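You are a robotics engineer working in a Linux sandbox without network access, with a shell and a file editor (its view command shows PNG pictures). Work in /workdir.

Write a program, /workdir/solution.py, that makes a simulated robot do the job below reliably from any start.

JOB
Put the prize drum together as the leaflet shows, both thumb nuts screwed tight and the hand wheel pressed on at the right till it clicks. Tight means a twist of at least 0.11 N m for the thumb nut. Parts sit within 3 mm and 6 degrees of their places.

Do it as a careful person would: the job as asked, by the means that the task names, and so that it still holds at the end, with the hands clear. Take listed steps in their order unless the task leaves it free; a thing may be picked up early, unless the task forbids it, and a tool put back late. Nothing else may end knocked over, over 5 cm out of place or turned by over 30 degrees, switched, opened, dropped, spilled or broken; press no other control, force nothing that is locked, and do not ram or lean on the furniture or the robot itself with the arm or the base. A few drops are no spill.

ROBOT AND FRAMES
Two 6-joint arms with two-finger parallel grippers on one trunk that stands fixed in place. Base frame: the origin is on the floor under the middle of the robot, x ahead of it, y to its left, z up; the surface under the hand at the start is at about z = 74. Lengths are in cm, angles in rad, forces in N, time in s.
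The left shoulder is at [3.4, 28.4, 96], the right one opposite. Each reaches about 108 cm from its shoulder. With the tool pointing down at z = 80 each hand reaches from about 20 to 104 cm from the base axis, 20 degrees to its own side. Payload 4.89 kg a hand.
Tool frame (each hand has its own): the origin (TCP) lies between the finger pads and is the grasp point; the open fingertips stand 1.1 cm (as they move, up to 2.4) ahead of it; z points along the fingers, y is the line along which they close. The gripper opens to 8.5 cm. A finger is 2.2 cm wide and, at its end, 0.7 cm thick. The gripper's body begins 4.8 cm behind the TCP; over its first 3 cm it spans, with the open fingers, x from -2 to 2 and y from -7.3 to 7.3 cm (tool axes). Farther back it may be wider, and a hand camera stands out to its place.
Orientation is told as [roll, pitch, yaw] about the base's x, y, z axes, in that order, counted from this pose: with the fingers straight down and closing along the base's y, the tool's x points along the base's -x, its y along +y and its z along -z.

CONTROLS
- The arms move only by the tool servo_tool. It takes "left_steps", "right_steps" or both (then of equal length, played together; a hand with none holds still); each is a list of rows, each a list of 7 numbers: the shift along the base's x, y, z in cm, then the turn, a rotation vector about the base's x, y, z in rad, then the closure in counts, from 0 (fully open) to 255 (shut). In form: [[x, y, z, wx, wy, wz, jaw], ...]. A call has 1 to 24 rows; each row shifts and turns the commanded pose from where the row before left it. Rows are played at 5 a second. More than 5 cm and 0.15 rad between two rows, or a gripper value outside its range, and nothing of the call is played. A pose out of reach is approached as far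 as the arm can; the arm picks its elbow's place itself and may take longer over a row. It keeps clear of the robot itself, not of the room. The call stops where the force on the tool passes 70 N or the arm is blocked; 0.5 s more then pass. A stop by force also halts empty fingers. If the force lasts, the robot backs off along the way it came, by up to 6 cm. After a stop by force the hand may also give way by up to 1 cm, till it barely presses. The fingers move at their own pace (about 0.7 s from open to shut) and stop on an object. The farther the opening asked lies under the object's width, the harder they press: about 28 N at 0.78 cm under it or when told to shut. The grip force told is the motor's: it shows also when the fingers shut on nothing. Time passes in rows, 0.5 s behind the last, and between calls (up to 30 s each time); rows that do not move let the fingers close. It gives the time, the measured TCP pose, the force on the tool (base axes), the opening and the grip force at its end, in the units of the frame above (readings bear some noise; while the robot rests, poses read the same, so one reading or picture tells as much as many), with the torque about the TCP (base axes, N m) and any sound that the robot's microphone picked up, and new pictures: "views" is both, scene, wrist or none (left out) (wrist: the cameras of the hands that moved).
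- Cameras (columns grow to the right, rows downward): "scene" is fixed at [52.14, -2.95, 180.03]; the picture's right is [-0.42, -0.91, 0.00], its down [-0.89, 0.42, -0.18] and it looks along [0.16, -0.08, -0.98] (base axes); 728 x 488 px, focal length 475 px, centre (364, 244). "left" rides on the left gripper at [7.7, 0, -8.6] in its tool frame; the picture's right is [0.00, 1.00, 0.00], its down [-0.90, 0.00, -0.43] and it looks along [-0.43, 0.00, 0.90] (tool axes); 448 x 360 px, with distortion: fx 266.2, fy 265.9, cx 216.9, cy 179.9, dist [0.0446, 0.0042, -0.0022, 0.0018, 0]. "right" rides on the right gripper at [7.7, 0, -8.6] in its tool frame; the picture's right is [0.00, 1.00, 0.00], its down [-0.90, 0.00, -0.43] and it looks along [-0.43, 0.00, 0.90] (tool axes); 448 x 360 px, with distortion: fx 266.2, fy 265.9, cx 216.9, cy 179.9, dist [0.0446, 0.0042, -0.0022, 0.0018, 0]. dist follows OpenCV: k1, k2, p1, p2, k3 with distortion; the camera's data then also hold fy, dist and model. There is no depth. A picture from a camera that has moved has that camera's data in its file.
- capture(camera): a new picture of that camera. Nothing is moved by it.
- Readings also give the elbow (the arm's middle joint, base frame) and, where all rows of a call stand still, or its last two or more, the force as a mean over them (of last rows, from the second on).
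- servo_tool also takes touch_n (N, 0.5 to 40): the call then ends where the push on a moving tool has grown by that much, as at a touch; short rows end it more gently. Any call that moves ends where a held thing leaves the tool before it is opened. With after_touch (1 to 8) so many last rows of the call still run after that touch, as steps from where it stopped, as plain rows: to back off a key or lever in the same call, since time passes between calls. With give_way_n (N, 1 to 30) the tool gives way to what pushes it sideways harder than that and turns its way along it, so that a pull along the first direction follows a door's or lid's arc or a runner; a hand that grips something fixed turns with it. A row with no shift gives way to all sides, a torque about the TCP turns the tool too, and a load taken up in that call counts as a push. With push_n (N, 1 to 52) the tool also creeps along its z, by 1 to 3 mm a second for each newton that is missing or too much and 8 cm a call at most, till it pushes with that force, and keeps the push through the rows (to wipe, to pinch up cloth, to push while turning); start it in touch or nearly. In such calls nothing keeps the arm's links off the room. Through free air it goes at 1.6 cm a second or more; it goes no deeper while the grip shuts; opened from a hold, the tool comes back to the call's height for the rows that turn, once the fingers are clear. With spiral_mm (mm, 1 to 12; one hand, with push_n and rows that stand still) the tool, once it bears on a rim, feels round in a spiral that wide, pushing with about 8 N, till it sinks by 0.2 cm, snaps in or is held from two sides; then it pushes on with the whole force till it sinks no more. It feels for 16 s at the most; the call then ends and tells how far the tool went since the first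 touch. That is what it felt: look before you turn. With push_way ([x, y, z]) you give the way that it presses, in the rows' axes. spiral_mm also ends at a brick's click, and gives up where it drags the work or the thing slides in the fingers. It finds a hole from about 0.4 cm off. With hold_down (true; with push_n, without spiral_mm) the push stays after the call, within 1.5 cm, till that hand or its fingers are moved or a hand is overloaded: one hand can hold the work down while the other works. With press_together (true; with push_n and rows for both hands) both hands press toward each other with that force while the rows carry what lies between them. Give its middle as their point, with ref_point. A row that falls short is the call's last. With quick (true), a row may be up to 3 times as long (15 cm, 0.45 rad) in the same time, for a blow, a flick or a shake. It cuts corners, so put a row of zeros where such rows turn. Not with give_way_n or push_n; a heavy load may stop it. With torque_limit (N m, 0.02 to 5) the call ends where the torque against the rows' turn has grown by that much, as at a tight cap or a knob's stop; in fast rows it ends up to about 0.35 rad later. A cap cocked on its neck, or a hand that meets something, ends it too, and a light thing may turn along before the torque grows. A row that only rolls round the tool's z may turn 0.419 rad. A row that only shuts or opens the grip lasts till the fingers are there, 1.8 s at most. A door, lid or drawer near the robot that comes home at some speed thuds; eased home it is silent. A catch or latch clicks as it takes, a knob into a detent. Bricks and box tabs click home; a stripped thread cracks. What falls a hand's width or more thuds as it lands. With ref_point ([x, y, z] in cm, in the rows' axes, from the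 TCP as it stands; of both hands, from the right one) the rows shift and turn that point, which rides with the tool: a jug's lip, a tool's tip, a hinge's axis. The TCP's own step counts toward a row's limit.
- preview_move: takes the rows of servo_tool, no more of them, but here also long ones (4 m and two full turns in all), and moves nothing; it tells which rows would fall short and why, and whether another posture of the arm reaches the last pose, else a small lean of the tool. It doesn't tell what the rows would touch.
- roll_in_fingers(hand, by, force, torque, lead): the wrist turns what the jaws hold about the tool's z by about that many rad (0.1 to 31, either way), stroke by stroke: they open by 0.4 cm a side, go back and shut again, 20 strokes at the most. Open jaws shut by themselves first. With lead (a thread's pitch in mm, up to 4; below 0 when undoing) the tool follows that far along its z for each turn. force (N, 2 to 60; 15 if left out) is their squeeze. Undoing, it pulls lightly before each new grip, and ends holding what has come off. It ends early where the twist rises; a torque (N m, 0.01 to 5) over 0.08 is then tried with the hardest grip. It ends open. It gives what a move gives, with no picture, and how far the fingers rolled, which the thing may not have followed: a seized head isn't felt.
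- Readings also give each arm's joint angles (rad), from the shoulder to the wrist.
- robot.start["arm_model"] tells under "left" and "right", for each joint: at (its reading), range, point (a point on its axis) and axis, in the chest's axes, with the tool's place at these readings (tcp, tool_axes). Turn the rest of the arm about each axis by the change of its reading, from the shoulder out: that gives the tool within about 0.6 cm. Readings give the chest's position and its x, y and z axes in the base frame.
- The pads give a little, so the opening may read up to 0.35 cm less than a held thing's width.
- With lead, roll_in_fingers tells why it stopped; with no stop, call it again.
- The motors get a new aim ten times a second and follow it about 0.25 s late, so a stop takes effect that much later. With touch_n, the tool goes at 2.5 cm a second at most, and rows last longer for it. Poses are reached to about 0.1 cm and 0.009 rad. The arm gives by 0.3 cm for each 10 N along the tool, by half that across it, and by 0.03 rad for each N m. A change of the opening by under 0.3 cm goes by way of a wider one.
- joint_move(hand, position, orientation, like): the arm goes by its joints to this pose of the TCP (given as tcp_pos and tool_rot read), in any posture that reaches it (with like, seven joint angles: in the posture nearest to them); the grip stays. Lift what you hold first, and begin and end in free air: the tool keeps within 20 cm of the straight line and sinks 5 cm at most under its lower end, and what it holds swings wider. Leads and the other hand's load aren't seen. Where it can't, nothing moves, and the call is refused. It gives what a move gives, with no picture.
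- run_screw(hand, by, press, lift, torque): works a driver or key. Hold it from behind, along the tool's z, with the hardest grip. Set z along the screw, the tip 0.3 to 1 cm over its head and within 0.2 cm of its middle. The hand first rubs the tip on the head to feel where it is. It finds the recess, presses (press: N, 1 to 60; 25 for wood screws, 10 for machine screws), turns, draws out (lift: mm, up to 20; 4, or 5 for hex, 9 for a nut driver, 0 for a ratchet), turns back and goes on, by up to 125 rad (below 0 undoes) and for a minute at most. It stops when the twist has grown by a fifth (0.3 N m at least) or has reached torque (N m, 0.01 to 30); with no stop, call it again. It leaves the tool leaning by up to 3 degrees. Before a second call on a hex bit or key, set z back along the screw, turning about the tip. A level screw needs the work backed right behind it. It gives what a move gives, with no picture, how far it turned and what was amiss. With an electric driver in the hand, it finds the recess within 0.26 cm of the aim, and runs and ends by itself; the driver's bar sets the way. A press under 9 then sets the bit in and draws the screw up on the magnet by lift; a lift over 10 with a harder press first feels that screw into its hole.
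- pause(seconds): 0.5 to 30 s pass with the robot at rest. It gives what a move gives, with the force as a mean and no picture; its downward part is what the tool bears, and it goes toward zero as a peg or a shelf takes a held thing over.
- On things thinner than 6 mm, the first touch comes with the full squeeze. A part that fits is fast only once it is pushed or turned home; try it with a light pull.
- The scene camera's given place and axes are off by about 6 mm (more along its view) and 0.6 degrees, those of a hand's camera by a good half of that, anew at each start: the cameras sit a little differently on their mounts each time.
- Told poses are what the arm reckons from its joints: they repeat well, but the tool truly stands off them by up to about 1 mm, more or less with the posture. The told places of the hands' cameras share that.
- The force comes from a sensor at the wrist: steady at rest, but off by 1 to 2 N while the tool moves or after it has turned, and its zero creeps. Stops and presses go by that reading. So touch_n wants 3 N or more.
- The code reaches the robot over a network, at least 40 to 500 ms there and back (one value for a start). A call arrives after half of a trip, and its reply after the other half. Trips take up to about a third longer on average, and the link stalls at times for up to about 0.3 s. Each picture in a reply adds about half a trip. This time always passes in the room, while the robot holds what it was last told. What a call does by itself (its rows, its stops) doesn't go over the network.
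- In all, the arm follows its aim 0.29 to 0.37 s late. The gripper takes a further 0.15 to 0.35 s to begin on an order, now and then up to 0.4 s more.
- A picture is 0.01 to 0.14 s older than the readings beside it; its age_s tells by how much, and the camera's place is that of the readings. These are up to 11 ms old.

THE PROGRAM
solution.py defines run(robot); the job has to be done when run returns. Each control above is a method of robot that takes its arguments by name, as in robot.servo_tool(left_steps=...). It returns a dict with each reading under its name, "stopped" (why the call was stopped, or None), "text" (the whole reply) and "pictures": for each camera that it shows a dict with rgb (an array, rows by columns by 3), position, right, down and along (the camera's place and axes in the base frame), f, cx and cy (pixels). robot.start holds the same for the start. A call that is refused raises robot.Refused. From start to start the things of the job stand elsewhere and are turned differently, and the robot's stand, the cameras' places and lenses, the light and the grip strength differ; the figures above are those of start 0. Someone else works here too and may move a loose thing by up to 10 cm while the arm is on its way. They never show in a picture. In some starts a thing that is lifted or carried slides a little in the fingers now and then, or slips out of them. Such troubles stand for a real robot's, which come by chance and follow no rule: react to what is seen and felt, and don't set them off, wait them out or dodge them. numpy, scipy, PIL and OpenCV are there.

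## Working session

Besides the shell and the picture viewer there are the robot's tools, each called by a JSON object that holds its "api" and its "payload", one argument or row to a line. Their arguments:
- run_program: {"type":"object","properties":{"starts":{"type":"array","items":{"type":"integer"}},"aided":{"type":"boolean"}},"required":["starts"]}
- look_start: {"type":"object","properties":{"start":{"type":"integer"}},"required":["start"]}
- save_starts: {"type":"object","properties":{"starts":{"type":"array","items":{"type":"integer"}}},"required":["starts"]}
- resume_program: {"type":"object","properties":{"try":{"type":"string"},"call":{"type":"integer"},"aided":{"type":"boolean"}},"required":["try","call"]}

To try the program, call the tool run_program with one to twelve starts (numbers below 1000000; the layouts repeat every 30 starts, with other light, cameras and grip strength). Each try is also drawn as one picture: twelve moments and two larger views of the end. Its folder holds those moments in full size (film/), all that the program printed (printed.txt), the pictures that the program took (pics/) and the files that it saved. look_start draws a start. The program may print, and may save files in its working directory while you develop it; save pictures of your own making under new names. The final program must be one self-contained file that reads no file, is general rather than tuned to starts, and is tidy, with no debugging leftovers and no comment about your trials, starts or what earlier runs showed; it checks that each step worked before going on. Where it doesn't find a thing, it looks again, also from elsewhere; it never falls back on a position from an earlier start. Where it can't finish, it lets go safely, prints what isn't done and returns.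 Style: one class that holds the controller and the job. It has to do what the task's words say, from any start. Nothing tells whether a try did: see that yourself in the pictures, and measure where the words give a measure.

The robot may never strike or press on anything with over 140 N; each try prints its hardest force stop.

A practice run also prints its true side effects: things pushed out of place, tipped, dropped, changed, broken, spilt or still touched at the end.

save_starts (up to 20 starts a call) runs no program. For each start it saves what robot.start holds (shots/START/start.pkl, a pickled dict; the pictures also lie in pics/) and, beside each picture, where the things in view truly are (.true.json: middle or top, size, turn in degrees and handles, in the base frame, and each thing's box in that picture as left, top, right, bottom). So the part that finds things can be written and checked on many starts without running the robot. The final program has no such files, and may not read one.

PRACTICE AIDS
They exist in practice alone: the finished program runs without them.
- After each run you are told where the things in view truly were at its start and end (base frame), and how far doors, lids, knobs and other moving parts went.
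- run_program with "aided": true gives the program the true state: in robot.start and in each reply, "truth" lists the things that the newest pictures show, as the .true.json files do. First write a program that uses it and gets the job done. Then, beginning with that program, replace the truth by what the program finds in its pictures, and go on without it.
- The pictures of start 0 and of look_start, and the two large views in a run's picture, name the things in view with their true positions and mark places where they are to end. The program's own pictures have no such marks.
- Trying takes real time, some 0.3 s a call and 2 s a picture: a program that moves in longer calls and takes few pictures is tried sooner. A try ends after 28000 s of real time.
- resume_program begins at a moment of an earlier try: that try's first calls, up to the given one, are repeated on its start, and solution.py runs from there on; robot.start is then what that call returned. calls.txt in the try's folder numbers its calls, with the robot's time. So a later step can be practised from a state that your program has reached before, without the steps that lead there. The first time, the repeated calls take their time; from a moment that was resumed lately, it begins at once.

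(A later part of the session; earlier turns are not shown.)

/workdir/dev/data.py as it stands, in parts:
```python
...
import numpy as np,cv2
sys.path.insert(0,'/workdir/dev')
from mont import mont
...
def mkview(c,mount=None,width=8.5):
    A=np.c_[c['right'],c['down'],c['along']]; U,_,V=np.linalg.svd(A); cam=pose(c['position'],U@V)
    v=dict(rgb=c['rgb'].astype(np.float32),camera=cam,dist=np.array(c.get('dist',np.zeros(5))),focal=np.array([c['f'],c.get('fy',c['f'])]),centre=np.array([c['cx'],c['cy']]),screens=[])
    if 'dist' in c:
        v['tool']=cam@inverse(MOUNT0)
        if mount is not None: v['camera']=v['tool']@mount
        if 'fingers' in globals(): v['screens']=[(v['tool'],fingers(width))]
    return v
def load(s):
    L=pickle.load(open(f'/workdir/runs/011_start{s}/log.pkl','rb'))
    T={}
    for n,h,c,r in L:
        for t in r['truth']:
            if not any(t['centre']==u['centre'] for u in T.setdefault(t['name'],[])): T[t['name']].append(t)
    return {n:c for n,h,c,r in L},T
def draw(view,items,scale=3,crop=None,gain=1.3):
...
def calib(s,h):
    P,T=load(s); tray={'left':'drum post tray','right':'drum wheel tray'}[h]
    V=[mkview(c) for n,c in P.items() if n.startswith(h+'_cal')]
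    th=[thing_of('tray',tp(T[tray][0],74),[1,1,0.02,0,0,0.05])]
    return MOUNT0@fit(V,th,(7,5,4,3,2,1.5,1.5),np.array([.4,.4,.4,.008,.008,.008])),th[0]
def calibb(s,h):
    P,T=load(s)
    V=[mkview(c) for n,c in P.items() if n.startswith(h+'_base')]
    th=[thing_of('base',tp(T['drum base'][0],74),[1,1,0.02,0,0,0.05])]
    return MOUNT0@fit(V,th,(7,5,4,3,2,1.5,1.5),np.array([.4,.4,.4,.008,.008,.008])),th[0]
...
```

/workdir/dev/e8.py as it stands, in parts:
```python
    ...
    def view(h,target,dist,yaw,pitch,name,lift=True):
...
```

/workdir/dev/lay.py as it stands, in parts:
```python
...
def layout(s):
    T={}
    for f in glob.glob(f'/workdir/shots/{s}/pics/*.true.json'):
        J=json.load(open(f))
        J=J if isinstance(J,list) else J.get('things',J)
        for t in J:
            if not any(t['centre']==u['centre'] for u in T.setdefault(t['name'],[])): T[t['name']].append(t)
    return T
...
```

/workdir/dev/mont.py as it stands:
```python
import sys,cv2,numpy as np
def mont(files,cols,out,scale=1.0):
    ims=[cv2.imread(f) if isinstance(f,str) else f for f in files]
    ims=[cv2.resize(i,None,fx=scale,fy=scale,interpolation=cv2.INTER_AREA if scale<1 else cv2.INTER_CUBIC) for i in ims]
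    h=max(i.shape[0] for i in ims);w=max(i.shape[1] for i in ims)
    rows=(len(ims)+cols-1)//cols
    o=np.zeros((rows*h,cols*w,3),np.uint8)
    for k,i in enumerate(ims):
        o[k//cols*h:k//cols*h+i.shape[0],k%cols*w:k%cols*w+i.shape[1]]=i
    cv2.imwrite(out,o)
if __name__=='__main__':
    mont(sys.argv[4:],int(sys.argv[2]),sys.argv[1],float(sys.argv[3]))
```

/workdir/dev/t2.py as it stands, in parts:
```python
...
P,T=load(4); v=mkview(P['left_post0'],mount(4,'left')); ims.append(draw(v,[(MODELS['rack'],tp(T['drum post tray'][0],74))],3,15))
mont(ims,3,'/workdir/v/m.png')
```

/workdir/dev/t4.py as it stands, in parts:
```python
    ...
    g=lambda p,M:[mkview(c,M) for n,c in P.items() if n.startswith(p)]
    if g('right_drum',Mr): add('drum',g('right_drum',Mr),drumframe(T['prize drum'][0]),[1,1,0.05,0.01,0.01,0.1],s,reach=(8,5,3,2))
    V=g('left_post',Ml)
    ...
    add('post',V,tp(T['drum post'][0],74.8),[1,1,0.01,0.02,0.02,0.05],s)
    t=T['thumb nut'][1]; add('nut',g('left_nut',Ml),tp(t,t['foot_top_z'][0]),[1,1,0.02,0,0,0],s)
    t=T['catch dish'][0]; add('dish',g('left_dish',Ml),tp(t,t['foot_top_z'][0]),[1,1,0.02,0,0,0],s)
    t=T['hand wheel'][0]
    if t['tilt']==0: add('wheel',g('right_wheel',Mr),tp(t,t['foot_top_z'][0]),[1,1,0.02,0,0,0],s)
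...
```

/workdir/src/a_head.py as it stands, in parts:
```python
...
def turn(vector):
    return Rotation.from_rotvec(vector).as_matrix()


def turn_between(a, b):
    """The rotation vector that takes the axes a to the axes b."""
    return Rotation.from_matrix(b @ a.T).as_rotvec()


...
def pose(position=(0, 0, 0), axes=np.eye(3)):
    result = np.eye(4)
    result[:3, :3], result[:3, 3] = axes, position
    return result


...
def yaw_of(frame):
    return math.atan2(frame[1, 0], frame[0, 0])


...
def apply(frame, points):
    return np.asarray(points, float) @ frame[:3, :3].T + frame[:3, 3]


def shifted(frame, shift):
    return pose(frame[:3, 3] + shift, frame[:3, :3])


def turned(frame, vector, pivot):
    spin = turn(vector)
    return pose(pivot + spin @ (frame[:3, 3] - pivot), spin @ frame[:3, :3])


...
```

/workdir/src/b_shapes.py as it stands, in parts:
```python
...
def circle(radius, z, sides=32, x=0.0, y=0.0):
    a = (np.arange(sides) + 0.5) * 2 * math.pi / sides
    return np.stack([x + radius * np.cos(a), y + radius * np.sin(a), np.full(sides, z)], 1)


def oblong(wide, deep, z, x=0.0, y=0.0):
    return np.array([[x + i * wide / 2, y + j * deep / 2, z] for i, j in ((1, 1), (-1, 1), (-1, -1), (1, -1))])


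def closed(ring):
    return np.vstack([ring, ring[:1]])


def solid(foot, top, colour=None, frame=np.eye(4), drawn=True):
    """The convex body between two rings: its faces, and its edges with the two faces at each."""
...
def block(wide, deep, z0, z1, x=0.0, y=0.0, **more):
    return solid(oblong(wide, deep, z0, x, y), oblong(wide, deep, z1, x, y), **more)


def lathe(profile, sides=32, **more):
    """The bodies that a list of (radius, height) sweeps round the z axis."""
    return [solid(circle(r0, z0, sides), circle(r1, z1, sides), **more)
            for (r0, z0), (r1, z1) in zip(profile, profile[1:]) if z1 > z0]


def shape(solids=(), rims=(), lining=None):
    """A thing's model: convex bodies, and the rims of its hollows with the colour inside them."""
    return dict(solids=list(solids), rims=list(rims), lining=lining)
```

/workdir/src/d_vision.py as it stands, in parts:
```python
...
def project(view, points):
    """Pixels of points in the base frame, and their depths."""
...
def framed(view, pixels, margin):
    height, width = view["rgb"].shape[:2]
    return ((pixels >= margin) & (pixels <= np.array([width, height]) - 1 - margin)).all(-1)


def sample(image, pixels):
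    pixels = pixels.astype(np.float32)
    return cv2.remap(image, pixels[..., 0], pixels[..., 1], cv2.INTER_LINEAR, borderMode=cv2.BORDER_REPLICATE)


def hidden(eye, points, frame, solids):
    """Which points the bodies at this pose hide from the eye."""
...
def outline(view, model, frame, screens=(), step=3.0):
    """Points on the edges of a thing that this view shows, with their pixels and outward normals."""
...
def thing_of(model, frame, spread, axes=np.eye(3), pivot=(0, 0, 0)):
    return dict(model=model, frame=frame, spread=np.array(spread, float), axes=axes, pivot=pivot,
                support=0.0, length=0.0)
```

```bash
cd /workdir; cat > src/c_parts.py <<'E'
# ---------------------------------------------------------------------------- the kit

BASE_TOP = 2.8
SOCKETS = (np.array([6.8, 3.0, 0.8]), np.array([-6.8, 3.0, 0.8]))
RECESS = np.array([0.0, -5.2, 2.2])
AXLE = np.array([0.0, 3.0, 11.3])
RACK_HOLES = (np.array([5.5, -2.5, 0.8]), np.array([5.5, 6.5, 0.8]))
STUD_TOP = 12.28
LONG_END, SHORT_END, SLEEVE_END = 10.38, 8.13, 5.87


def half_stud(side):
    a = np.linspace(0.59, math.pi - 0.59, 6)
    ring = np.stack([0.79 * np.cos(a), side * 0.79 * np.sin(a), np.zeros(6)], 1)
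    return solid(ring + 11.24 * Z, ring + STUD_TOP * Z)


MODELS = dict(
    leaflet=shape([solid(oblong(42, 0.3, 0, 0, -9.5), oblong(42, 0.3, 26.5, 0, 8.0), "white"),
                   solid(oblong(42, 19, 0), oblong(42, 2, 26, 0, 8.7), drawn=False)]),
    tray=shape([], [closed(oblong(24, 25, 1.4))], "green"),
    rack=shape([block(5, 15, 0.8, 2.4, 5.5, 2.0, colour="timber")]),
    base=shape([block(19.9, 16.9, 0, BASE_TOP, colour="timber")],
               [closed(oblong(1.66, 2.26, BASE_TOP, *socket[:2])) for socket in SOCKETS]
               + [closed(circle(2.35, BASE_TOP, 24, *RECESS[:2]))]),
    dish=shape(lathe([(2.13, 0), (2.71, 2.25)], colour="white")),
    post=shape([block(1.6, 2.2, 0, 10.1, colour="brown"), half_stud(1), half_stud(-1)]
               + [block(1.6, 0.66, 10.1, 11.24, 0, side * 0.77, colour="brown") for side in (1, -1)]),
    drum=shape(lathe([(5.0, -2.5), (5.19, -2.3), (5.19, 2.3), (5.0, 2.5)], 8, colour="red")
               + lathe([(0.63, -SLEEVE_END), (0.63, -2.5)], 16, colour="yellow")
               + lathe([(0.63, 2.5), (0.63, SLEEVE_END)], 16, colour="yellow")
               + lathe([(0.39, -SHORT_END), (0.39, -SLEEVE_END)], 16)
               + lathe([(0.39, SLEEVE_END), (0.39, LONG_END)], 16)),
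    nut=shape(lathe([(1.35, 0), (1.35, 1.72)], colour="yellow"), [closed(circle(0.8, 0, 16))]),
    wheel=shape(lathe([(0.96, 0), (0.96, 1.4), (1.8, 1.4), (2.09, 1.65), (2.09, 2.6), (1.8, 2.92)], colour="blue")))

# For each kind of thing: its colour, the radius and height of the patch that it shows from above, the middle
# of its body, and the ways it can rest (a tilt in degrees about its x and y, and the yaws that look different).
KINDS = dict(
    leaflet=dict(colour="white", radius=12, height=8, middle=0, rests=[(0, 0, range(-130, -49, 8))]),
    tray=dict(colour="green", radius=11, height=1, middle=0, rests=[(0, 0, range(-135, -44, 6))]),
    base=dict(colour="timber", radius=8, height=2.8, middle=0, rests=[(0, 0, range(0, 360, 6))]),
    dish=dict(colour="white", radius=2.5, height=2, middle=1.1,
              rests=[(0, 0, [0]), (180, 0, [0]), (76, 0, range(0, 360, 20))]),
    post=dict(colour="brown", radius=1.5, height=1.5, middle=6.0,
              rests=[(90, 0, range(0, 360, 8)), (0, 90, range(0, 360, 8)), (0, 0, range(0, 180, 15))]),
    drum=dict(colour="red", radius=3.5, height=7, middle=0,
              rests=[(90, 0, range(0, 360, 6)), (49, 0, range(0, 360, 10)), (122, 0, range(0, 360, 10))]),
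    nut=dict(colour="yellow", radius=1.3, height=1.5, middle=0.9,
             rests=[(0, 0, [0]), (180, 0, [0]), (90, 0, range(0, 360, 20))]),
    wheel=dict(colour="blue", radius=2, height=2.2, middle=2.1,
               rests=[(0, 0, [0]), (57, 0, range(0, 360, 20)), (180, 0, [0])]))


def resting(kind, rest, x, y, floor, yaw):
    """The pose of a thing that rests on a floor with the middle of its body over x, y."""
    axes = turn(Z * yaw) @ turn(np.array([rest[0], rest[1], 0]) * DEG)
    lowest = min([(body["corners"] @ axes[2]).min() for body in MODELS[kind]["solids"]] or [0])
    return pose((x - axes[0, 2] * KINDS[kind]["middle"], y - axes[1, 2] * KINDS[kind]["middle"], floor - lowest), axes)


def middle_of(kind, frame):
    return apply(frame, KINDS[kind]["middle"] * Z)


def fingertip(width):
    """How far ahead of the TCP the fingers end at this opening."""
    return math.sqrt(5.715 ** 2 - (width / 2 - 0.6) ** 2) - 3.28


def pads(width):
    """The outline, in the tool frame, that the finger pads show against what lies beyond them."""
    path = np.array([[1.1, 0.6, 0], [1.1, 0, 0], [-1.1, 0, 0], [-1.1, 0, -3.73], [-1.1, 0.4, -3.73]])
    path += [0.03, 0.495 * width + 0.015, fingertip(width) - 0.085]
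    return shape([], [path, path * [1, -1, 1]])


def fingers(width):
    """Bodies, in the tool frame, that cover all that the hand's camera sees of the gripper."""
    tip, bodies = fingertip(width), []
    for side in (1, -1):
        bodies.append(solid(oblong(2.5, 2.3, tip - 3.9, 0, side * (width / 2 + 1.05)),
                            oblong(2.5, 1.0, tip + 0.1, 0, side * (width / 2 + 0.4))))
        bodies.append(solid(oblong(4.2, 6.0, -8.0, 0, side * 3.4),
                            oblong(4.2, 3.0, tip - 3.6, 0, side * (width / 2 + 1.3))))
    return bodies


E
cat > src/e_find.py <<'E'


def ramp(value, low, high):
    return np.clip((value - low) / (high - low), 0, 1)


def chroma(rgb):
    logs = np.log(cv2.GaussianBlur(rgb, (0, 0), 0.8) + 6)
    return logs[..., 0] - logs[..., 1], logs[..., 1] - logs[..., 2]


def wood_cast(rgb):
    """The colour in which a camera shows the table's wood."""
    u, v = chroma(rgb)
    wood = (u > 0.03) & (u < 0.45) & (v > 0.15) & (v < 0.75) & (rgb.mean(2) > 50)
    return (np.median(u[wood]), np.median(v[wood])) if wood.sum() > 2000 else (0.15, 0.29)


def tints(rgb, cast):
    """How much each pixel looks like each of the kit's colours, from 0 to 1."""
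    u, v = (channel - zero for channel, zero in zip(chroma(rgb), cast))
    light = rgb.mean(2) / np.percentile(rgb[::4, ::4].mean(2), 75)
    red, blue = ramp(u, 0.28, 0.45), ramp(-v, 0.48, 0.62)
    yellow = ramp(v - 1.2 * np.maximum(u - 0.05, 0), 0.18, 0.35)
    green = ramp(0.8 * v - u, 0.08, 0.2) * ramp(-u, 0.12, 0.25)
    plain = (1 - red) * (1 - yellow) * (1 - green) * (1 - blue)
    maps = dict(red=red, blue=blue * ramp(-u, 0.1, 0.25), yellow=yellow, green=green,
                white=plain * ramp(-v, 0.08, 0.15) * ramp(light, 0.4, 0.7), timber=plain * ramp(u, 0.02, 0.09),
                brown=plain * ramp(u, -0.08, 0.08) * ramp(-light, -0.7, -0.5),
                ground=np.maximum(green, plain * ramp(v, -0.18, -0.1) * ramp(light, 0.15, 0.3)))
    return {name: image.astype(np.float32) for name, image in maps.items()}


def edge_field(rgb):
    """The picture's edges as vectors of up to unit length, at twice the angle of their normals."""
    smooth = cv2.GaussianBlur(rgb, (0, 0), 0.7)
    grey = smooth.mean(2, keepdims=True)
    image = np.dstack([grey, 2 * (smooth - grey)])
    dx, dy = cv2.Sobel(image, -1, 1, 0) / 8, cv2.Sobel(image, -1, 0, 1) / 8
    floor = (0.04 * (cv2.blur(grey, (7, 7)) + 15)) ** 2
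    field = np.dstack([(dx * dx - dy * dy).sum(2), (2 * dx * dy).sum(2)])
    return field / ((dx * dx + dy * dy).sum(2) + floor)[..., None]


def evidence(maps, line, pixels, gap):
    """How much each point of an outline, at these pixels, has an edge, and its colour only on its inner side."""
    nx, ny = line["normals"].T
    score = (sample(maps["edges"], pixels) * np.stack([nx * nx - ny * ny, 2 * nx * ny], 1)).sum(-1)
    for colour in set(line["colours"]) - {None}:
        own = line["colours"] == colour
        step = gap * line["normals"][own]
        score[:, own] += sample(maps[colour], pixels[:, own] - step) - sample(maps[colour], pixels[:, own] + step)
    return score * framed(maps, pixels, 1)


def search(view, model, frames, shifts, grain):
    """Tries a thing at the frames, each moved by each shift; gives (score, pose) for each frame, the best first."""
    blur = max(0.6 * grain * view["focal"][0] / np.linalg.norm(frames[0][:3, 3] - view["camera"][:3, 3]), 0.7)
    colours = {body["colour"] for body in model["solids"]} | {model["lining"]}
    maps = {name: cv2.GaussianBlur(view[name], (0, 0), blur) for name in colours - {None} | {"edges"}}
    maps.update(rgb=view["rgb"], edges=maps["edges"] * max(0.8 * blur, 1))
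    found = []
    for frame in frames:
        line = outline(view, model, frame, step=max(3, 1.5 * blur))
        if len(line["points"]) > 3:
            pixels = project(view, line["points"] + shifts[:, None])[0]
            scores = evidence(maps, line, pixels, 1 + blur) @ line["weights"] / (line["weights"].sum() + 4)
            found.append((scores.max(), shifted(frame, shifts[scores.argmax()])))
    return sorted(found, key=lambda entry: -entry[0])


def grid(radius, grain, first=X, second=Y):
    steps = np.arange(-round(radius / grain), round(radius / grain) + 1) * grain
    return np.array([a * first + b * second for a in steps for b in steps if math.hypot(a, b) < radius + grain / 2])


def patches(view, kind):
    """Places on the table, the likeliest first, where the view shows a patch of a thing's colour and size."""
    size = KINDS[kind]
    points = np.stack(np.meshgrid(np.arange(30, 125, 0.5), np.arange(-80, 65, 0.5), TABLE + size["height"],
                                  indexing="ij"), -1)[:, :, 0]
    pixels, depth = project(view, points)
    seen = framed(view, pixels, 1) & (depth > 3)
    for place, solids in view["screens"]:
        seen[seen] = ~hidden(view["camera"][:3, 3], points[seen], place, solids)
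    colour, ground = (sample(view[name], pixels) * seen for name in (size["colour"], "ground"))

    def mean(image, radius):
        return cv2.blur(image, (2 * round(1.77 * radius) + 1,) * 2)

    wide = 1.3 * size["radius"] + 2
    score = (mean(colour, size["radius"]) - mean(colour, wide)) * ramp(mean(ground, wide), 0.1, 0.3)
    places = []
    while len(places) < 6 and score.max() > 0.1:
        places.append(points[np.unravel_index(score.argmax(), score.shape)])
        score[np.linalg.norm(points - places[-1], axis=2) < 1.8 * size["radius"]] = 0
    return places


def judge(view, thing):
    """Rates a fitted thing: its "match" is the mean evidence on its outline, its "merit" also grows with its length."""
    line = outline(view, thing["model"], thing["frame"])
    scores = evidence(view, line, line["pixels"][None], 2)[0] if len(line["points"]) else np.zeros(0)
    length = line["weights"].sum()
    thing["match"] = scores @ line["weights"] / (length + 4)
    thing["merit"] = (thing["match"] + thing["support"] - 0.8) * math.sqrt(length)
    return thing


def recognise(view, kind, place, floor, radius, rests=None):
    """The pose of the thing of this kind that rests within the radius of the place, as the view shows it."""
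    model, grain = MODELS[kind], max(KINDS[kind]["radius"] / 10, radius / 8, 0.25)
    middle, things = KINDS[kind]["middle"] * Z, []
    for rest in rests or KINDS[kind]["rests"]:
        frames = [resting(kind, rest, place[0], place[1], floor, yaw * DEG) for yaw in rest[2]]
        for _, frame in search(view, model, frames, grid(radius, grain), grain)[:8 if kind == "base" else 3]:
            spins = [turned(frame, Z * yaw * DEG, apply(frame, middle)) for yaw in (0, -2.5, 2.5)[:len(frames)]]
            for _, frame in search(view, model, spins, grid(grain, grain / 3), grain / 3)[:1]:
                thing = thing_of(model, frame, (1, 1, 0.1, 0.01, 0.01, 0.1), pivot=middle)
                fit([view], [thing])
                things.append(dict(judge(view, thing), kind=kind, rest=rest))
    usual = KINDS[kind]["rests"][0]
    return max(things, key=lambda thing: thing["merit"] + 0.3 * (thing["rest"] is usual), default=None)


E
cat >> dev/data.py <<'E'
def full(v,cast=None):
    v.update(tints(v['rgb'],cast or wood_cast(v['rgb'])),edges=edge_field(v['rgb'])); return v
def scenes():
    from lay import layout
    for s in (0,4,5,11,22): yield s,load(s)[0]['scene'],load(s)[1]
    for d in sorted(glob.glob('/workdir/runs/012_start*')):
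        L=pickle.load(open(d+'/log.pkl','rb')); s=int(d.split('start')[1]); T=layout(s%30)
        yield s,L[0][2],T
E
cat > dev/t5.py <<'E'
from data import *
import time
ims=[]
NM=dict(leaflet='prize drum leaflet',base='drum base',drum='prize drum',nut='thumb nut',dish='catch dish',wheel='hand wheel')
for s,c,T in scenes():
    t0=time.time(); v=full(mkview(c)); items=[]; out=f'{s}: '
    for kind in ('leaflet','tray','base','drum','dish','nut','wheel'):
        tr=T.get(NM.get(kind),[]) if kind!='tray' else T.get('drum post tray',[])+T.get('drum wheel tray',[])
        out+='\n   '+kind+' '
        best=None
        for p in patches(v,kind)[:{'leaflet':2,'tray':3,'base':2,'nut':4}.get(kind,3)]:
            th=recognise(v,kind,p,74 if kind in('leaflet','tray','base') else 74.5,{'leaflet':12,'tray':6,'base':5,'drum':3}.get(kind,1.2),KINDS[kind]['rests'][:1])
            if th is None: continue
            m=middle_of(kind,th['frame']); t=min(tr,key=lambda t:np.hypot(*(t['centre'][:2]-m[:2])),default=None)
            e=np.hypot(*(t['centre'][:2]-m[:2])) if t else -1
            dy=(yaw_of(th['frame'])/DEG-t['yaw']+180)%360-180 if t and kind in('leaflet','tray','base') else (math.atan2(*th['frame'][1::-1,2])/DEG-t['yaw']+244+180)%360-180 if kind=='drum' and t else 0
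            out+=f"[e{e:.1f} y{dy:.0f} m{th['match']:.2f} s{th['support']:.2f}] "
            if th['match']>0.5: items.append((th['model'],th['frame']))
            if best is None or th['merit']>best['merit']: best=th
        if kind=='leaflet' and best: v['screens'].append((best['frame'],best['model']['solids']))
    print(out.replace('\n   ',' '),round(time.time()-t0,1))
    v['screens']=[]; ims.append(draw(v,items,1))
mont(ims[:6],3,'/workdir/v/m.png',0.9)
E
cd dev; python t5.py
```

```text
0:  leaflet [e12.7 y-1 m0.63 s0.73] [e61.9 y-22 m0.08 s0.18]  tray [e1.9 y1 m1.31 s1.00] [e0.7 y-1 m1.35 s0.80]  base [e0.9 y2 m0.97 s0.66] [e26.7 y-129 m0.50 s0.64]  drum [e2.6 y1 m0.98 s0.79] [e3.4 y-12 m0.43 s0.48] [e24.6 y173 m0.30 s0.51]  dish [e0.7 y0 m1.61 s1.00] [e21.3 y0 m0.60 s0.51] [e78.1 y0 m0.28 s0.38]  nut [e0.8 y0 m1.29 s0.81] [e0.9 y0 m1.30 s0.77] [e54.0 y0 m0.55 s0.48] [e64.5 y0 m0.22 s0.43]  wheel [e2.0 y0 m1.19 s0.49]  2.8
4:  leaflet [e49.5 y-12 m0.65 s0.60] [e11.9 y0 m0.64 s0.56]  tray [e1.6 y-0 m1.77 s0.99] [e1.4 y-0 m1.72 s0.95]  base [e1.4 y-0 m1.25 s0.96] [e85.2 y-17 m0.31 s0.42]  drum [e1.6 y0 m1.03 s0.65] [e0.3 y-13 m0.50 s0.40] [e30.1 y164 m0.36 s0.46]  dish [e1.5 y0 m1.54 s1.00] [e52.5 y0 m0.54 s0.29] [e35.7 y0 m0.51 s0.51]  nut [e1.4 y0 m1.37 s0.77] [e1.4 y0 m1.39 s0.77] [e63.8 y0 m0.52 s0.48] [e74.9 y0 m0.21 s0.48]  wheel [e1.3 y0 m1.53 s0.78] [e49.4 y0 m0.42 s0.29] [e55.6 y0 m0.48 s0.23]  2.8
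5:  leaflet [e2.7 y-6 m0.71 s0.51] [e62.0 y17 m0.20 s0.22]  tray [e0.8 y-0 m1.88 s1.00] [e1.0 y0 m1.81 s1.00]  base [e0.8 y0 m1.24 s0.96] [e27.8 y-56 m0.47 s0.58]  drum [e1.8 y-6 m1.06 s0.76] [e2.9 y-26 m0.29 s0.45] [e28.1 y-179 m0.37 s0.52]  dish [e0.8 y0 m1.73 s1.00] [e28.7 y0 m0.71 s0.53] [e43.4 y0 m0.54 s0.41]  nut [e0.8 y0 m1.39 s0.75] [e0.8 y0 m1.39 s0.77] [e58.5 y0 m0.32 s0.52] [e69.7 y0 m0.24 s0.38]  wheel [e1.0 y0 m1.54 s0.73]  3.0
11:  leaflet [e72.6 y-4 m0.61 s0.37] [e3.7 y1 m1.13 s0.49]  tray [e2.1 y0 m1.78 s1.00] [e1.9 y0 m1.88 s1.00]  base [e2.0 y-0 m1.28 s0.94] [e76.3 y173 m0.44 s0.48]  drum [e3.1 y0 m1.03 s0.74] [e3.7 y167 m0.48 s0.43]  dish [e1.9 y0 m1.56 s1.00] [e47.5 y0 m0.58 s0.54] [e50.7 y0 m0.30 s0.20]  nut [e1.9 y0 m1.26 s0.82] [e2.0 y0 m1.24 s0.74] [e52.6 y0 m0.42 s0.72] [e63.8 y0 m0.24 s0.47]  wheel [e2.0 y0 m1.53 s0.85] [e83.5 y0 m0.34 s0.67]  3.0
22:  leaflet [e0.8 y1 m0.95 s0.58] [e76.2 y5 m0.23 s0.50]  tray [e0.9 y-0 m1.71 s0.88] [e1.1 y0 m0.94 s0.84]  base [e0.9 y-1 m1.19 s0.85] [e31.3 y128 m0.32 s0.67]  drum [e1.0 y14 m1.10 s0.71] [e0.6 y26 m0.44 s0.47] [e81.2 y87 m0.33 s0.51]  dish [e69.5 y0 m0.36 s0.37] [e59.9 y0 m0.47 s0.48] [e23.8 y0 m0.39 s0.51]  nut [e67.2 y0 m0.39 s0.58] [e1.3 y0 m0.88 s0.84] [e13.0 y0 m0.30 s0.54] [e3.1 y0 m0.27 s0.69]  wheel [e0.7 y0 m1.48 s0.85]  3.6
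31:  leaflet [e-1.0 y0 m1.08 s0.65] [e-1.0 y0 m0.57 s0.45]  tray [e0.5 y0 m1.83 s1.00] [e0.4 y-0 m1.87 s1.00]  base [e0.4 y-0 m1.40 s0.92] [e72.4 y-24 m0.35 s0.27]  drum [e1.4 y-4 m1.08 s0.71] [e2.2 y-10 m0.52 s0.39] [e25.6 y83 m0.30 s0.38]  dish [e0.6 y0 m1.50 s0.86] [e39.9 y0 m0.54 s0.32] [e33.6 y0 m0.44 s0.38]  nut [e0.4 y0 m1.43 s0.88] [e0.4 y0 m1.44 s0.88] [e67.1 y0 m0.52 s0.47] [e57.8 y0 m0.29 s0.48]  wheel [e0.5 y0 m1.56 s0.79] [e69.7 y0 m0.34 s0.28] [e92.8 y0 m0.40 s0.39]  3.5
32:  leaflet [e1.3 y-2 m1.05 s0.83] [e0.9 y-0 m1.38 s0.89]  tray [e0.4 y-0 m1.74 s0.92] [e1.0 y-0 m1.85 s0.98]  base [e74.6 y-93 m0.39 s0.43] [e0.6 y-0 m1.28 s0.97]  drum [e1.3 y-0 m1.04 s0.79] [e1.5 y-9 m0.54 s0.43] [e28.0 y87 m0.27 s0.29]  dish [e0.8 y0 m1.53 s1.00] [e39.2 y0 m0.73 s0.41] [e56.3 y0 m0.49 s0.34]  nut [e1.3 y0 m1.37 s0.78] [e1.3 y0 m1.38 s0.85] [e67.0 y0 m0.32 s0.62] [e76.7 y0 m0.46 s0.51]  wheel [e0.6 y0 m1.54 s0.63]  3.1
33:  leaflet [e-1.0 y0 m1.42 s0.81] [e-1.0 y0 m1.44 s0.87]  tray [e1.7 y-0 m1.85 s1.00] [e1.6 y-0 m1.82 s0.99]  base [e1.7 y-0 m1.37 s0.99] [e73.3 y-101 m0.38 s0.53]  drum [e1.0 y-1 m1.01 s0.77] [e1.0 y-6 m0.46 s0.43] [e29.5 y86 m0.26 s0.42]  dish [e1.5 y0 m1.60 s1.00] [e35.4 y0 m0.69 s0.37] [e40.3 y0 m0.53 s0.39]  nut [e1.7 y0 m1.30 s0.79] [e1.8 y0 m1.33 s0.95] [e47.8 y0 m0.46 s0.58] [e57.5 y0 m0.47 s0.52]  wheel [e1.4 y0 m1.53 s0.87] [e73.0 y0 m0.41 s0.46] [e97.3 y0 m0.30 s0.42]  3.0
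36:  leaflet [e1.0 y0 m0.87 s0.51] [e11.8 y-0 m0.46 s0.42]  tray [e0.7 y0 m1.91 s1.00] [e1.2 y0 m1.88 s1.00]  base [e0.9 y1 m1.31 s0.99] [e70.8 y-62 m0.51 s0.47]  drum [e1.9 y0 m1.12 s0.71] [e2.4 y1 m0.53 s0.37] [e30.7 y99 m0.25 s0.33]  dish [e1.3 y0 m1.44 s0.93] [e13.5 y0 m0.51 s0.43] [e65.1 y0 m0.63 s0.40]  nut [e1.5 y0 m1.34 s0.84] [e1.5 y0 m1.34 s0.91] [e63.7 y0 m0.47 s0.41] [e72.8 y0 m0.35 s0.41]  wheel [e0.7 y0 m1.55 s0.82]  3.2
37:  leaflet [e0.5 y-0 m1.20 s0.66] [e1.0 y-0 m1.49 s0.73]  tray [e1.1 y1 m1.85 s0.99] [e0.9 y-0 m1.87 s1.00]  base [e1.1 y-0 m1.37 s0.97] [e27.4 y-95 m0.46 s0.58]  drum [e1.6 y-0 m1.08 s0.66] [e1.7 y10 m0.45 s0.34] [e32.8 y11 m0.32 s0.35]  dish [e1.1 y0 m1.73 s1.00] [e25.0 y0 m0.61 s0.38] [e34.6 y0 m0.61 s0.48]  nut [e1.1 y0 m1.42 s0.73] [e1.2 y0 m1.42 s0.79] [e66.1 y0 m0.36 s0.51] [e75.6 y0 m0.42 s0.48]  wheel [e1.1 y0 m1.56 s0.92]  3.6
38:  leaflet [e-1.0 y0 m0.49 s0.43] [e-1.0 y0 m0.69 s0.51]  tray [e2.2 y-0 m1.81 s1.00] [e2.6 y-0 m1.74 s0.87]  base [e2.2 y0 m1.25 s0.92] [e83.1 y153 m0.52 s0.67]  drum [e1.2 y-1 m1.03 s0.79] [e1.1 y6 m0.67 s0.47] [e25.5 y87 m0.28 s0.43]  dish [e2.5 y0 m1.50 s0.90] [e12.1 y0 m0.56 s0.27] [e14.1 y0 m0.44 s0.32]  nut [e2.5 y0 m1.38 s0.74] [e2.6 y0 m1.34 s0.75] [e63.9 y0 m0.47 s0.40] [e73.3 y0 m0.46 s0.60]  wheel [e2.0 y0 m1.52 s0.84] [e95.9 y0 m0.25 s0.45] [e87.5 y0 m0.12 s0.42]  3.3
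39:  leaflet [e2.1 y-0 m1.52 s0.89] [e2.1 y-0 m1.52 s0.89]  tray [e66.8 y-15 m1.85 s1.00] [e2.0 y-1 m1.93 s1.00]  base [e1.8 y-0 m1.37 s0.99] [e26.5 y30 m0.46 s0.59]  drum [e1.5 y-7 m1.06 s0.67] [e0.5 y-19 m0.49 s0.34] [e28.3 y84 m0.24 s0.34]  dish [e2.0 y0 m1.62 s1.00] [e21.0 y0 m0.55 s0.36] [e32.7 y0 m0.59 s0.47]  nut [e1.7 y0 m1.39 s0.76] [e2.1 y0 m1.37 s0.75] [e48.0 y0 m0.40 s0.42] [e58.8 y0 m0.25 s0.35]  wheel [e1.0 y0 m1.52 s0.67] [e93.5 y0 m0.36 s0.45] [e73.4 y0 m0.13 s0.32]  3.2
40:  leaflet [e-1.0 y0 m1.48 s0.79] [e-1.0 y0 m1.48 s0.79]  tray [e0.5 y-1 m1.85 s0.97] [e0.7 y-0 m1.93 s1.00]  base [e0.6 y0 m1.30 s0.97] [e33.8 y-168 m0.40 s0.51]  drum [e0.8 y17 m1.11 s0.79] [e1.4 y-179 m0.40 s0.42] [e22.8 y164 m0.33 s0.38]  dish [e0.5 y0 m1.67 s1.00] [e41.5 y0 m0.60 s0.44] [e44.9 y0 m0.63 s0.37]  nut [e0.8 y0 m1.42 s0.87] [e0.8 y0 m1.42 s0.75] [e68.1 y0 m0.39 s0.43] [e78.6 y0 m0.23 s0.45]  wheel [e0.5 y0 m1.51 s0.66] [e113.3 y0 m0.26 s0.42] [e96.8 y0 m0.16 s0.40]  3.1
42:  leaflet [e-1.0 y0 m1.48 s0.75] [e-1.0 y0 m0.52 s0.30]  tray [e1.6 y1 m1.91 s1.00] [e61.6 y-8 m1.90 s1.00]  base [e1.6 y0 m1.10 s0.95] [e26.0 y81 m0.42 s0.60]  drum [e1.5 y10 m1.09 s0.71] [e0.5 y177 m0.42 s0.40] [e25.2 y167 m0.32 s0.34]  dish [e1.4 y0 m1.60 s1.00] [e46.8 y0 m0.65 s0.30] [e15.4 y0 m0.55 s0.37]  nut [e1.6 y0 m1.44 s0.77] [e1.4 y0 m1.41 s1.00] [e59.7 y0 m0.42 s0.33] [e69.7 y0 m0.23 s0.29]  wheel [e1.7 y0 m1.54 s0.70]  3.3
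43:  leaflet [e1.2 y0 m1.49 s0.87] [e1.2 y0 m1.49 s0.87]  tray [e0.8 y-0 m1.83 s0.98] [e0.4 y-0 m1.88 s0.99]  base [e0.6 y0 m1.27 s0.99] [e80.8 y-101 m0.69 s0.56]  drum [e1.4 y1 m1.08 s0.69] [e1.3 y-12 m0.45 s0.38] [e27.0 y-23 m0.31 s0.38]  dish [e0.5 y0 m1.64 s1.00] [e22.6 y0 m0.66 s0.44] [e94.4 y0 m0.47 s0.18]  nut [e0.7 y0 m1.40 s0.81] [e0.5 y0 m1.41 s0.73] [e65.3 y0 m0.46 s0.39] [e76.1 y0 m0.18 s0.40]  wheel [e0.8 y0 m1.52 s0.69] [e111.8 y0 m0.20 s0.38]  2.9
44:  leaflet [e11.2 y0 m0.66 s0.52] [e66.0 y1 m0.47 s0.30]  tray [e0.8 y0 m1.76 s0.87] [e0.7 y-0 m1.35 s0.97]  base [e0.8 y0 m1.00 s0.80] [e26.2 y80 m0.49 s0.62]  drum [e1.6 y0 m1.08 s0.73] [e3.1 y168 m0.36 s0.41]  dish [e1.4 y0 m1.52 s0.96] [e39.7 y0 m0.62 s0.38] [e35.1 y0 m0.36 s0.30]  nut [e0.8 y0 m1.37 s0.77] [e0.9 y0 m1.41 s0.73] [e59.0 y0 m0.41 s0.43] [e68.6 y0 m0.29 s0.38]  wheel [e1.2 y0 m1.56 s0.69] [e82.3 y0 m0.44 s0.52] [e74.1 y0 m0.41 s0.45]  2.7
45:  leaflet [e1.5 y-4 m0.39 s0.39] [e11.0 y-0 m0.61 s0.45]  tray [e2.0 y0 m1.92 s1.00] [e2.0 y-0 m1.93 s1.00]  base [e2.0 y-0 m1.29 s0.98] [e28.3 y-59 m0.48 s0.54]  drum [e2.1 y10 m1.11 s0.75] [e3.6 y-179 m0.42 s0.42] [e26.4 y-90 m0.22 s0.39]  dish [e2.2 y0 m1.42 s0.85] [e40.0 y0 m0.53 s0.41] [e68.8 y0 m0.35 s0.32]  nut [e1.9 y0 m1.20 s0.79] [e1.9 y0 m1.43 s0.81] [e58.3 y0 m0.45 s0.41] [e68.8 y0 m0.38 s0.45]  wheel [e1.8 y0 m1.56 s0.72] [e107.6 y0 m0.32 s0.42]  3.4
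```

```bash
cd /workdir/dev; cat > t2.py <<'E'
from data import *
for s in (0,4,5,11,22):
    L=pickle.load(open(f'/workdir/runs/011_start{s}/log.pkl','rb'))
    for hand in HANDS:
        D=[]
        for n,h,c,r in L:
            if h==hand and 'read' in r:
                t=mkview(c)['tool']; R=Rotation.from_euler('xyz',r['read'][h+'_tool_rot']).as_matrix()@np.diag([-1,1,-1])
                D.append([*(t[:3,3]-r['read'][h+'_tcp_pos']),*turn_between(R,t[:3,:3])/DEG])
        print(s,hand,np.mean(D,0),np.std(D,0))
E
python t2.py; python - <<'E'
import cv2,numpy as np,sys
sys.path.insert(0,'/workdir/dev')
from data import *
ims=[]
for s,c,T in list(scenes())[:6]:
    v=mkview(c); g=np.stack(np.meshgrid(np.arange(140,20,-0.3),np.arange(100,-100,-0.3),[74.0],indexing='ij'),-1)[:,:,0]
    px,d=project(v,g); im=(sample(v['rgb'],px)*framed(v,px,0)[...,None]*1.5).clip(0,255).astype(np.uint8)[:,:,::-1].copy()
    for y in range(-80,100,20): cv2.putText(im,str(y),(int((100-y)/.3),395),0,.4,(0,255,255)); cv2.line(im,(int((100-y)/.3),370),(int((100-y)/.3),385),(0,255,255))
    ims.append(im)
mont(ims,3,'/workdir/v/m.png',0.9)
E
```

```text
0 left [-0.022 -0.017  0.002  0.082  0.072 -0.007] [0.016 0.019 0.012 0.036 0.023 0.028]
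0 right [ 0.051 -0.118  0.024  0.09   0.072 -0.011] [0.017 0.015 0.025 0.038 0.034 0.035]
4 left [ 0.035  0.013  0.006 -0.016  0.024  0.065] [0.02  0.014 0.018 0.026 0.034 0.034]
4 right [ 0.102  0.094  0.024 -0.017  0.024  0.075] [0.021 0.013 0.019 0.042 0.038 0.037]
5 left [-0.026 -0.012 -0.006 -0.001  0.012  0.079] [0.023 0.013 0.016 0.03  0.039 0.034]
5 right [-0.046 -0.107  0.012 -0.013  0.019  0.078] [0.017 0.022 0.012 0.03  0.038 0.029]
11 left [-0.012 -0.038  0.008 -0.055  0.004  0.016] [0.017 0.015 0.012 0.03  0.042 0.035]
11 right [ 0.041 -0.147  0.025 -0.055 -0.029  0.029] [0.019 0.014 0.009 0.02  0.041 0.022]
22 left [-0.005  0.009  0.007 -0.173 -0.006 -0.017] [0.014 0.014 0.019 0.024 0.039 0.023]
22 right [-0.068  0.075  0.007 -0.158 -0.021 -0.03 ] [0.016 0.016 0.031 0.026 0.028 0.036]
```

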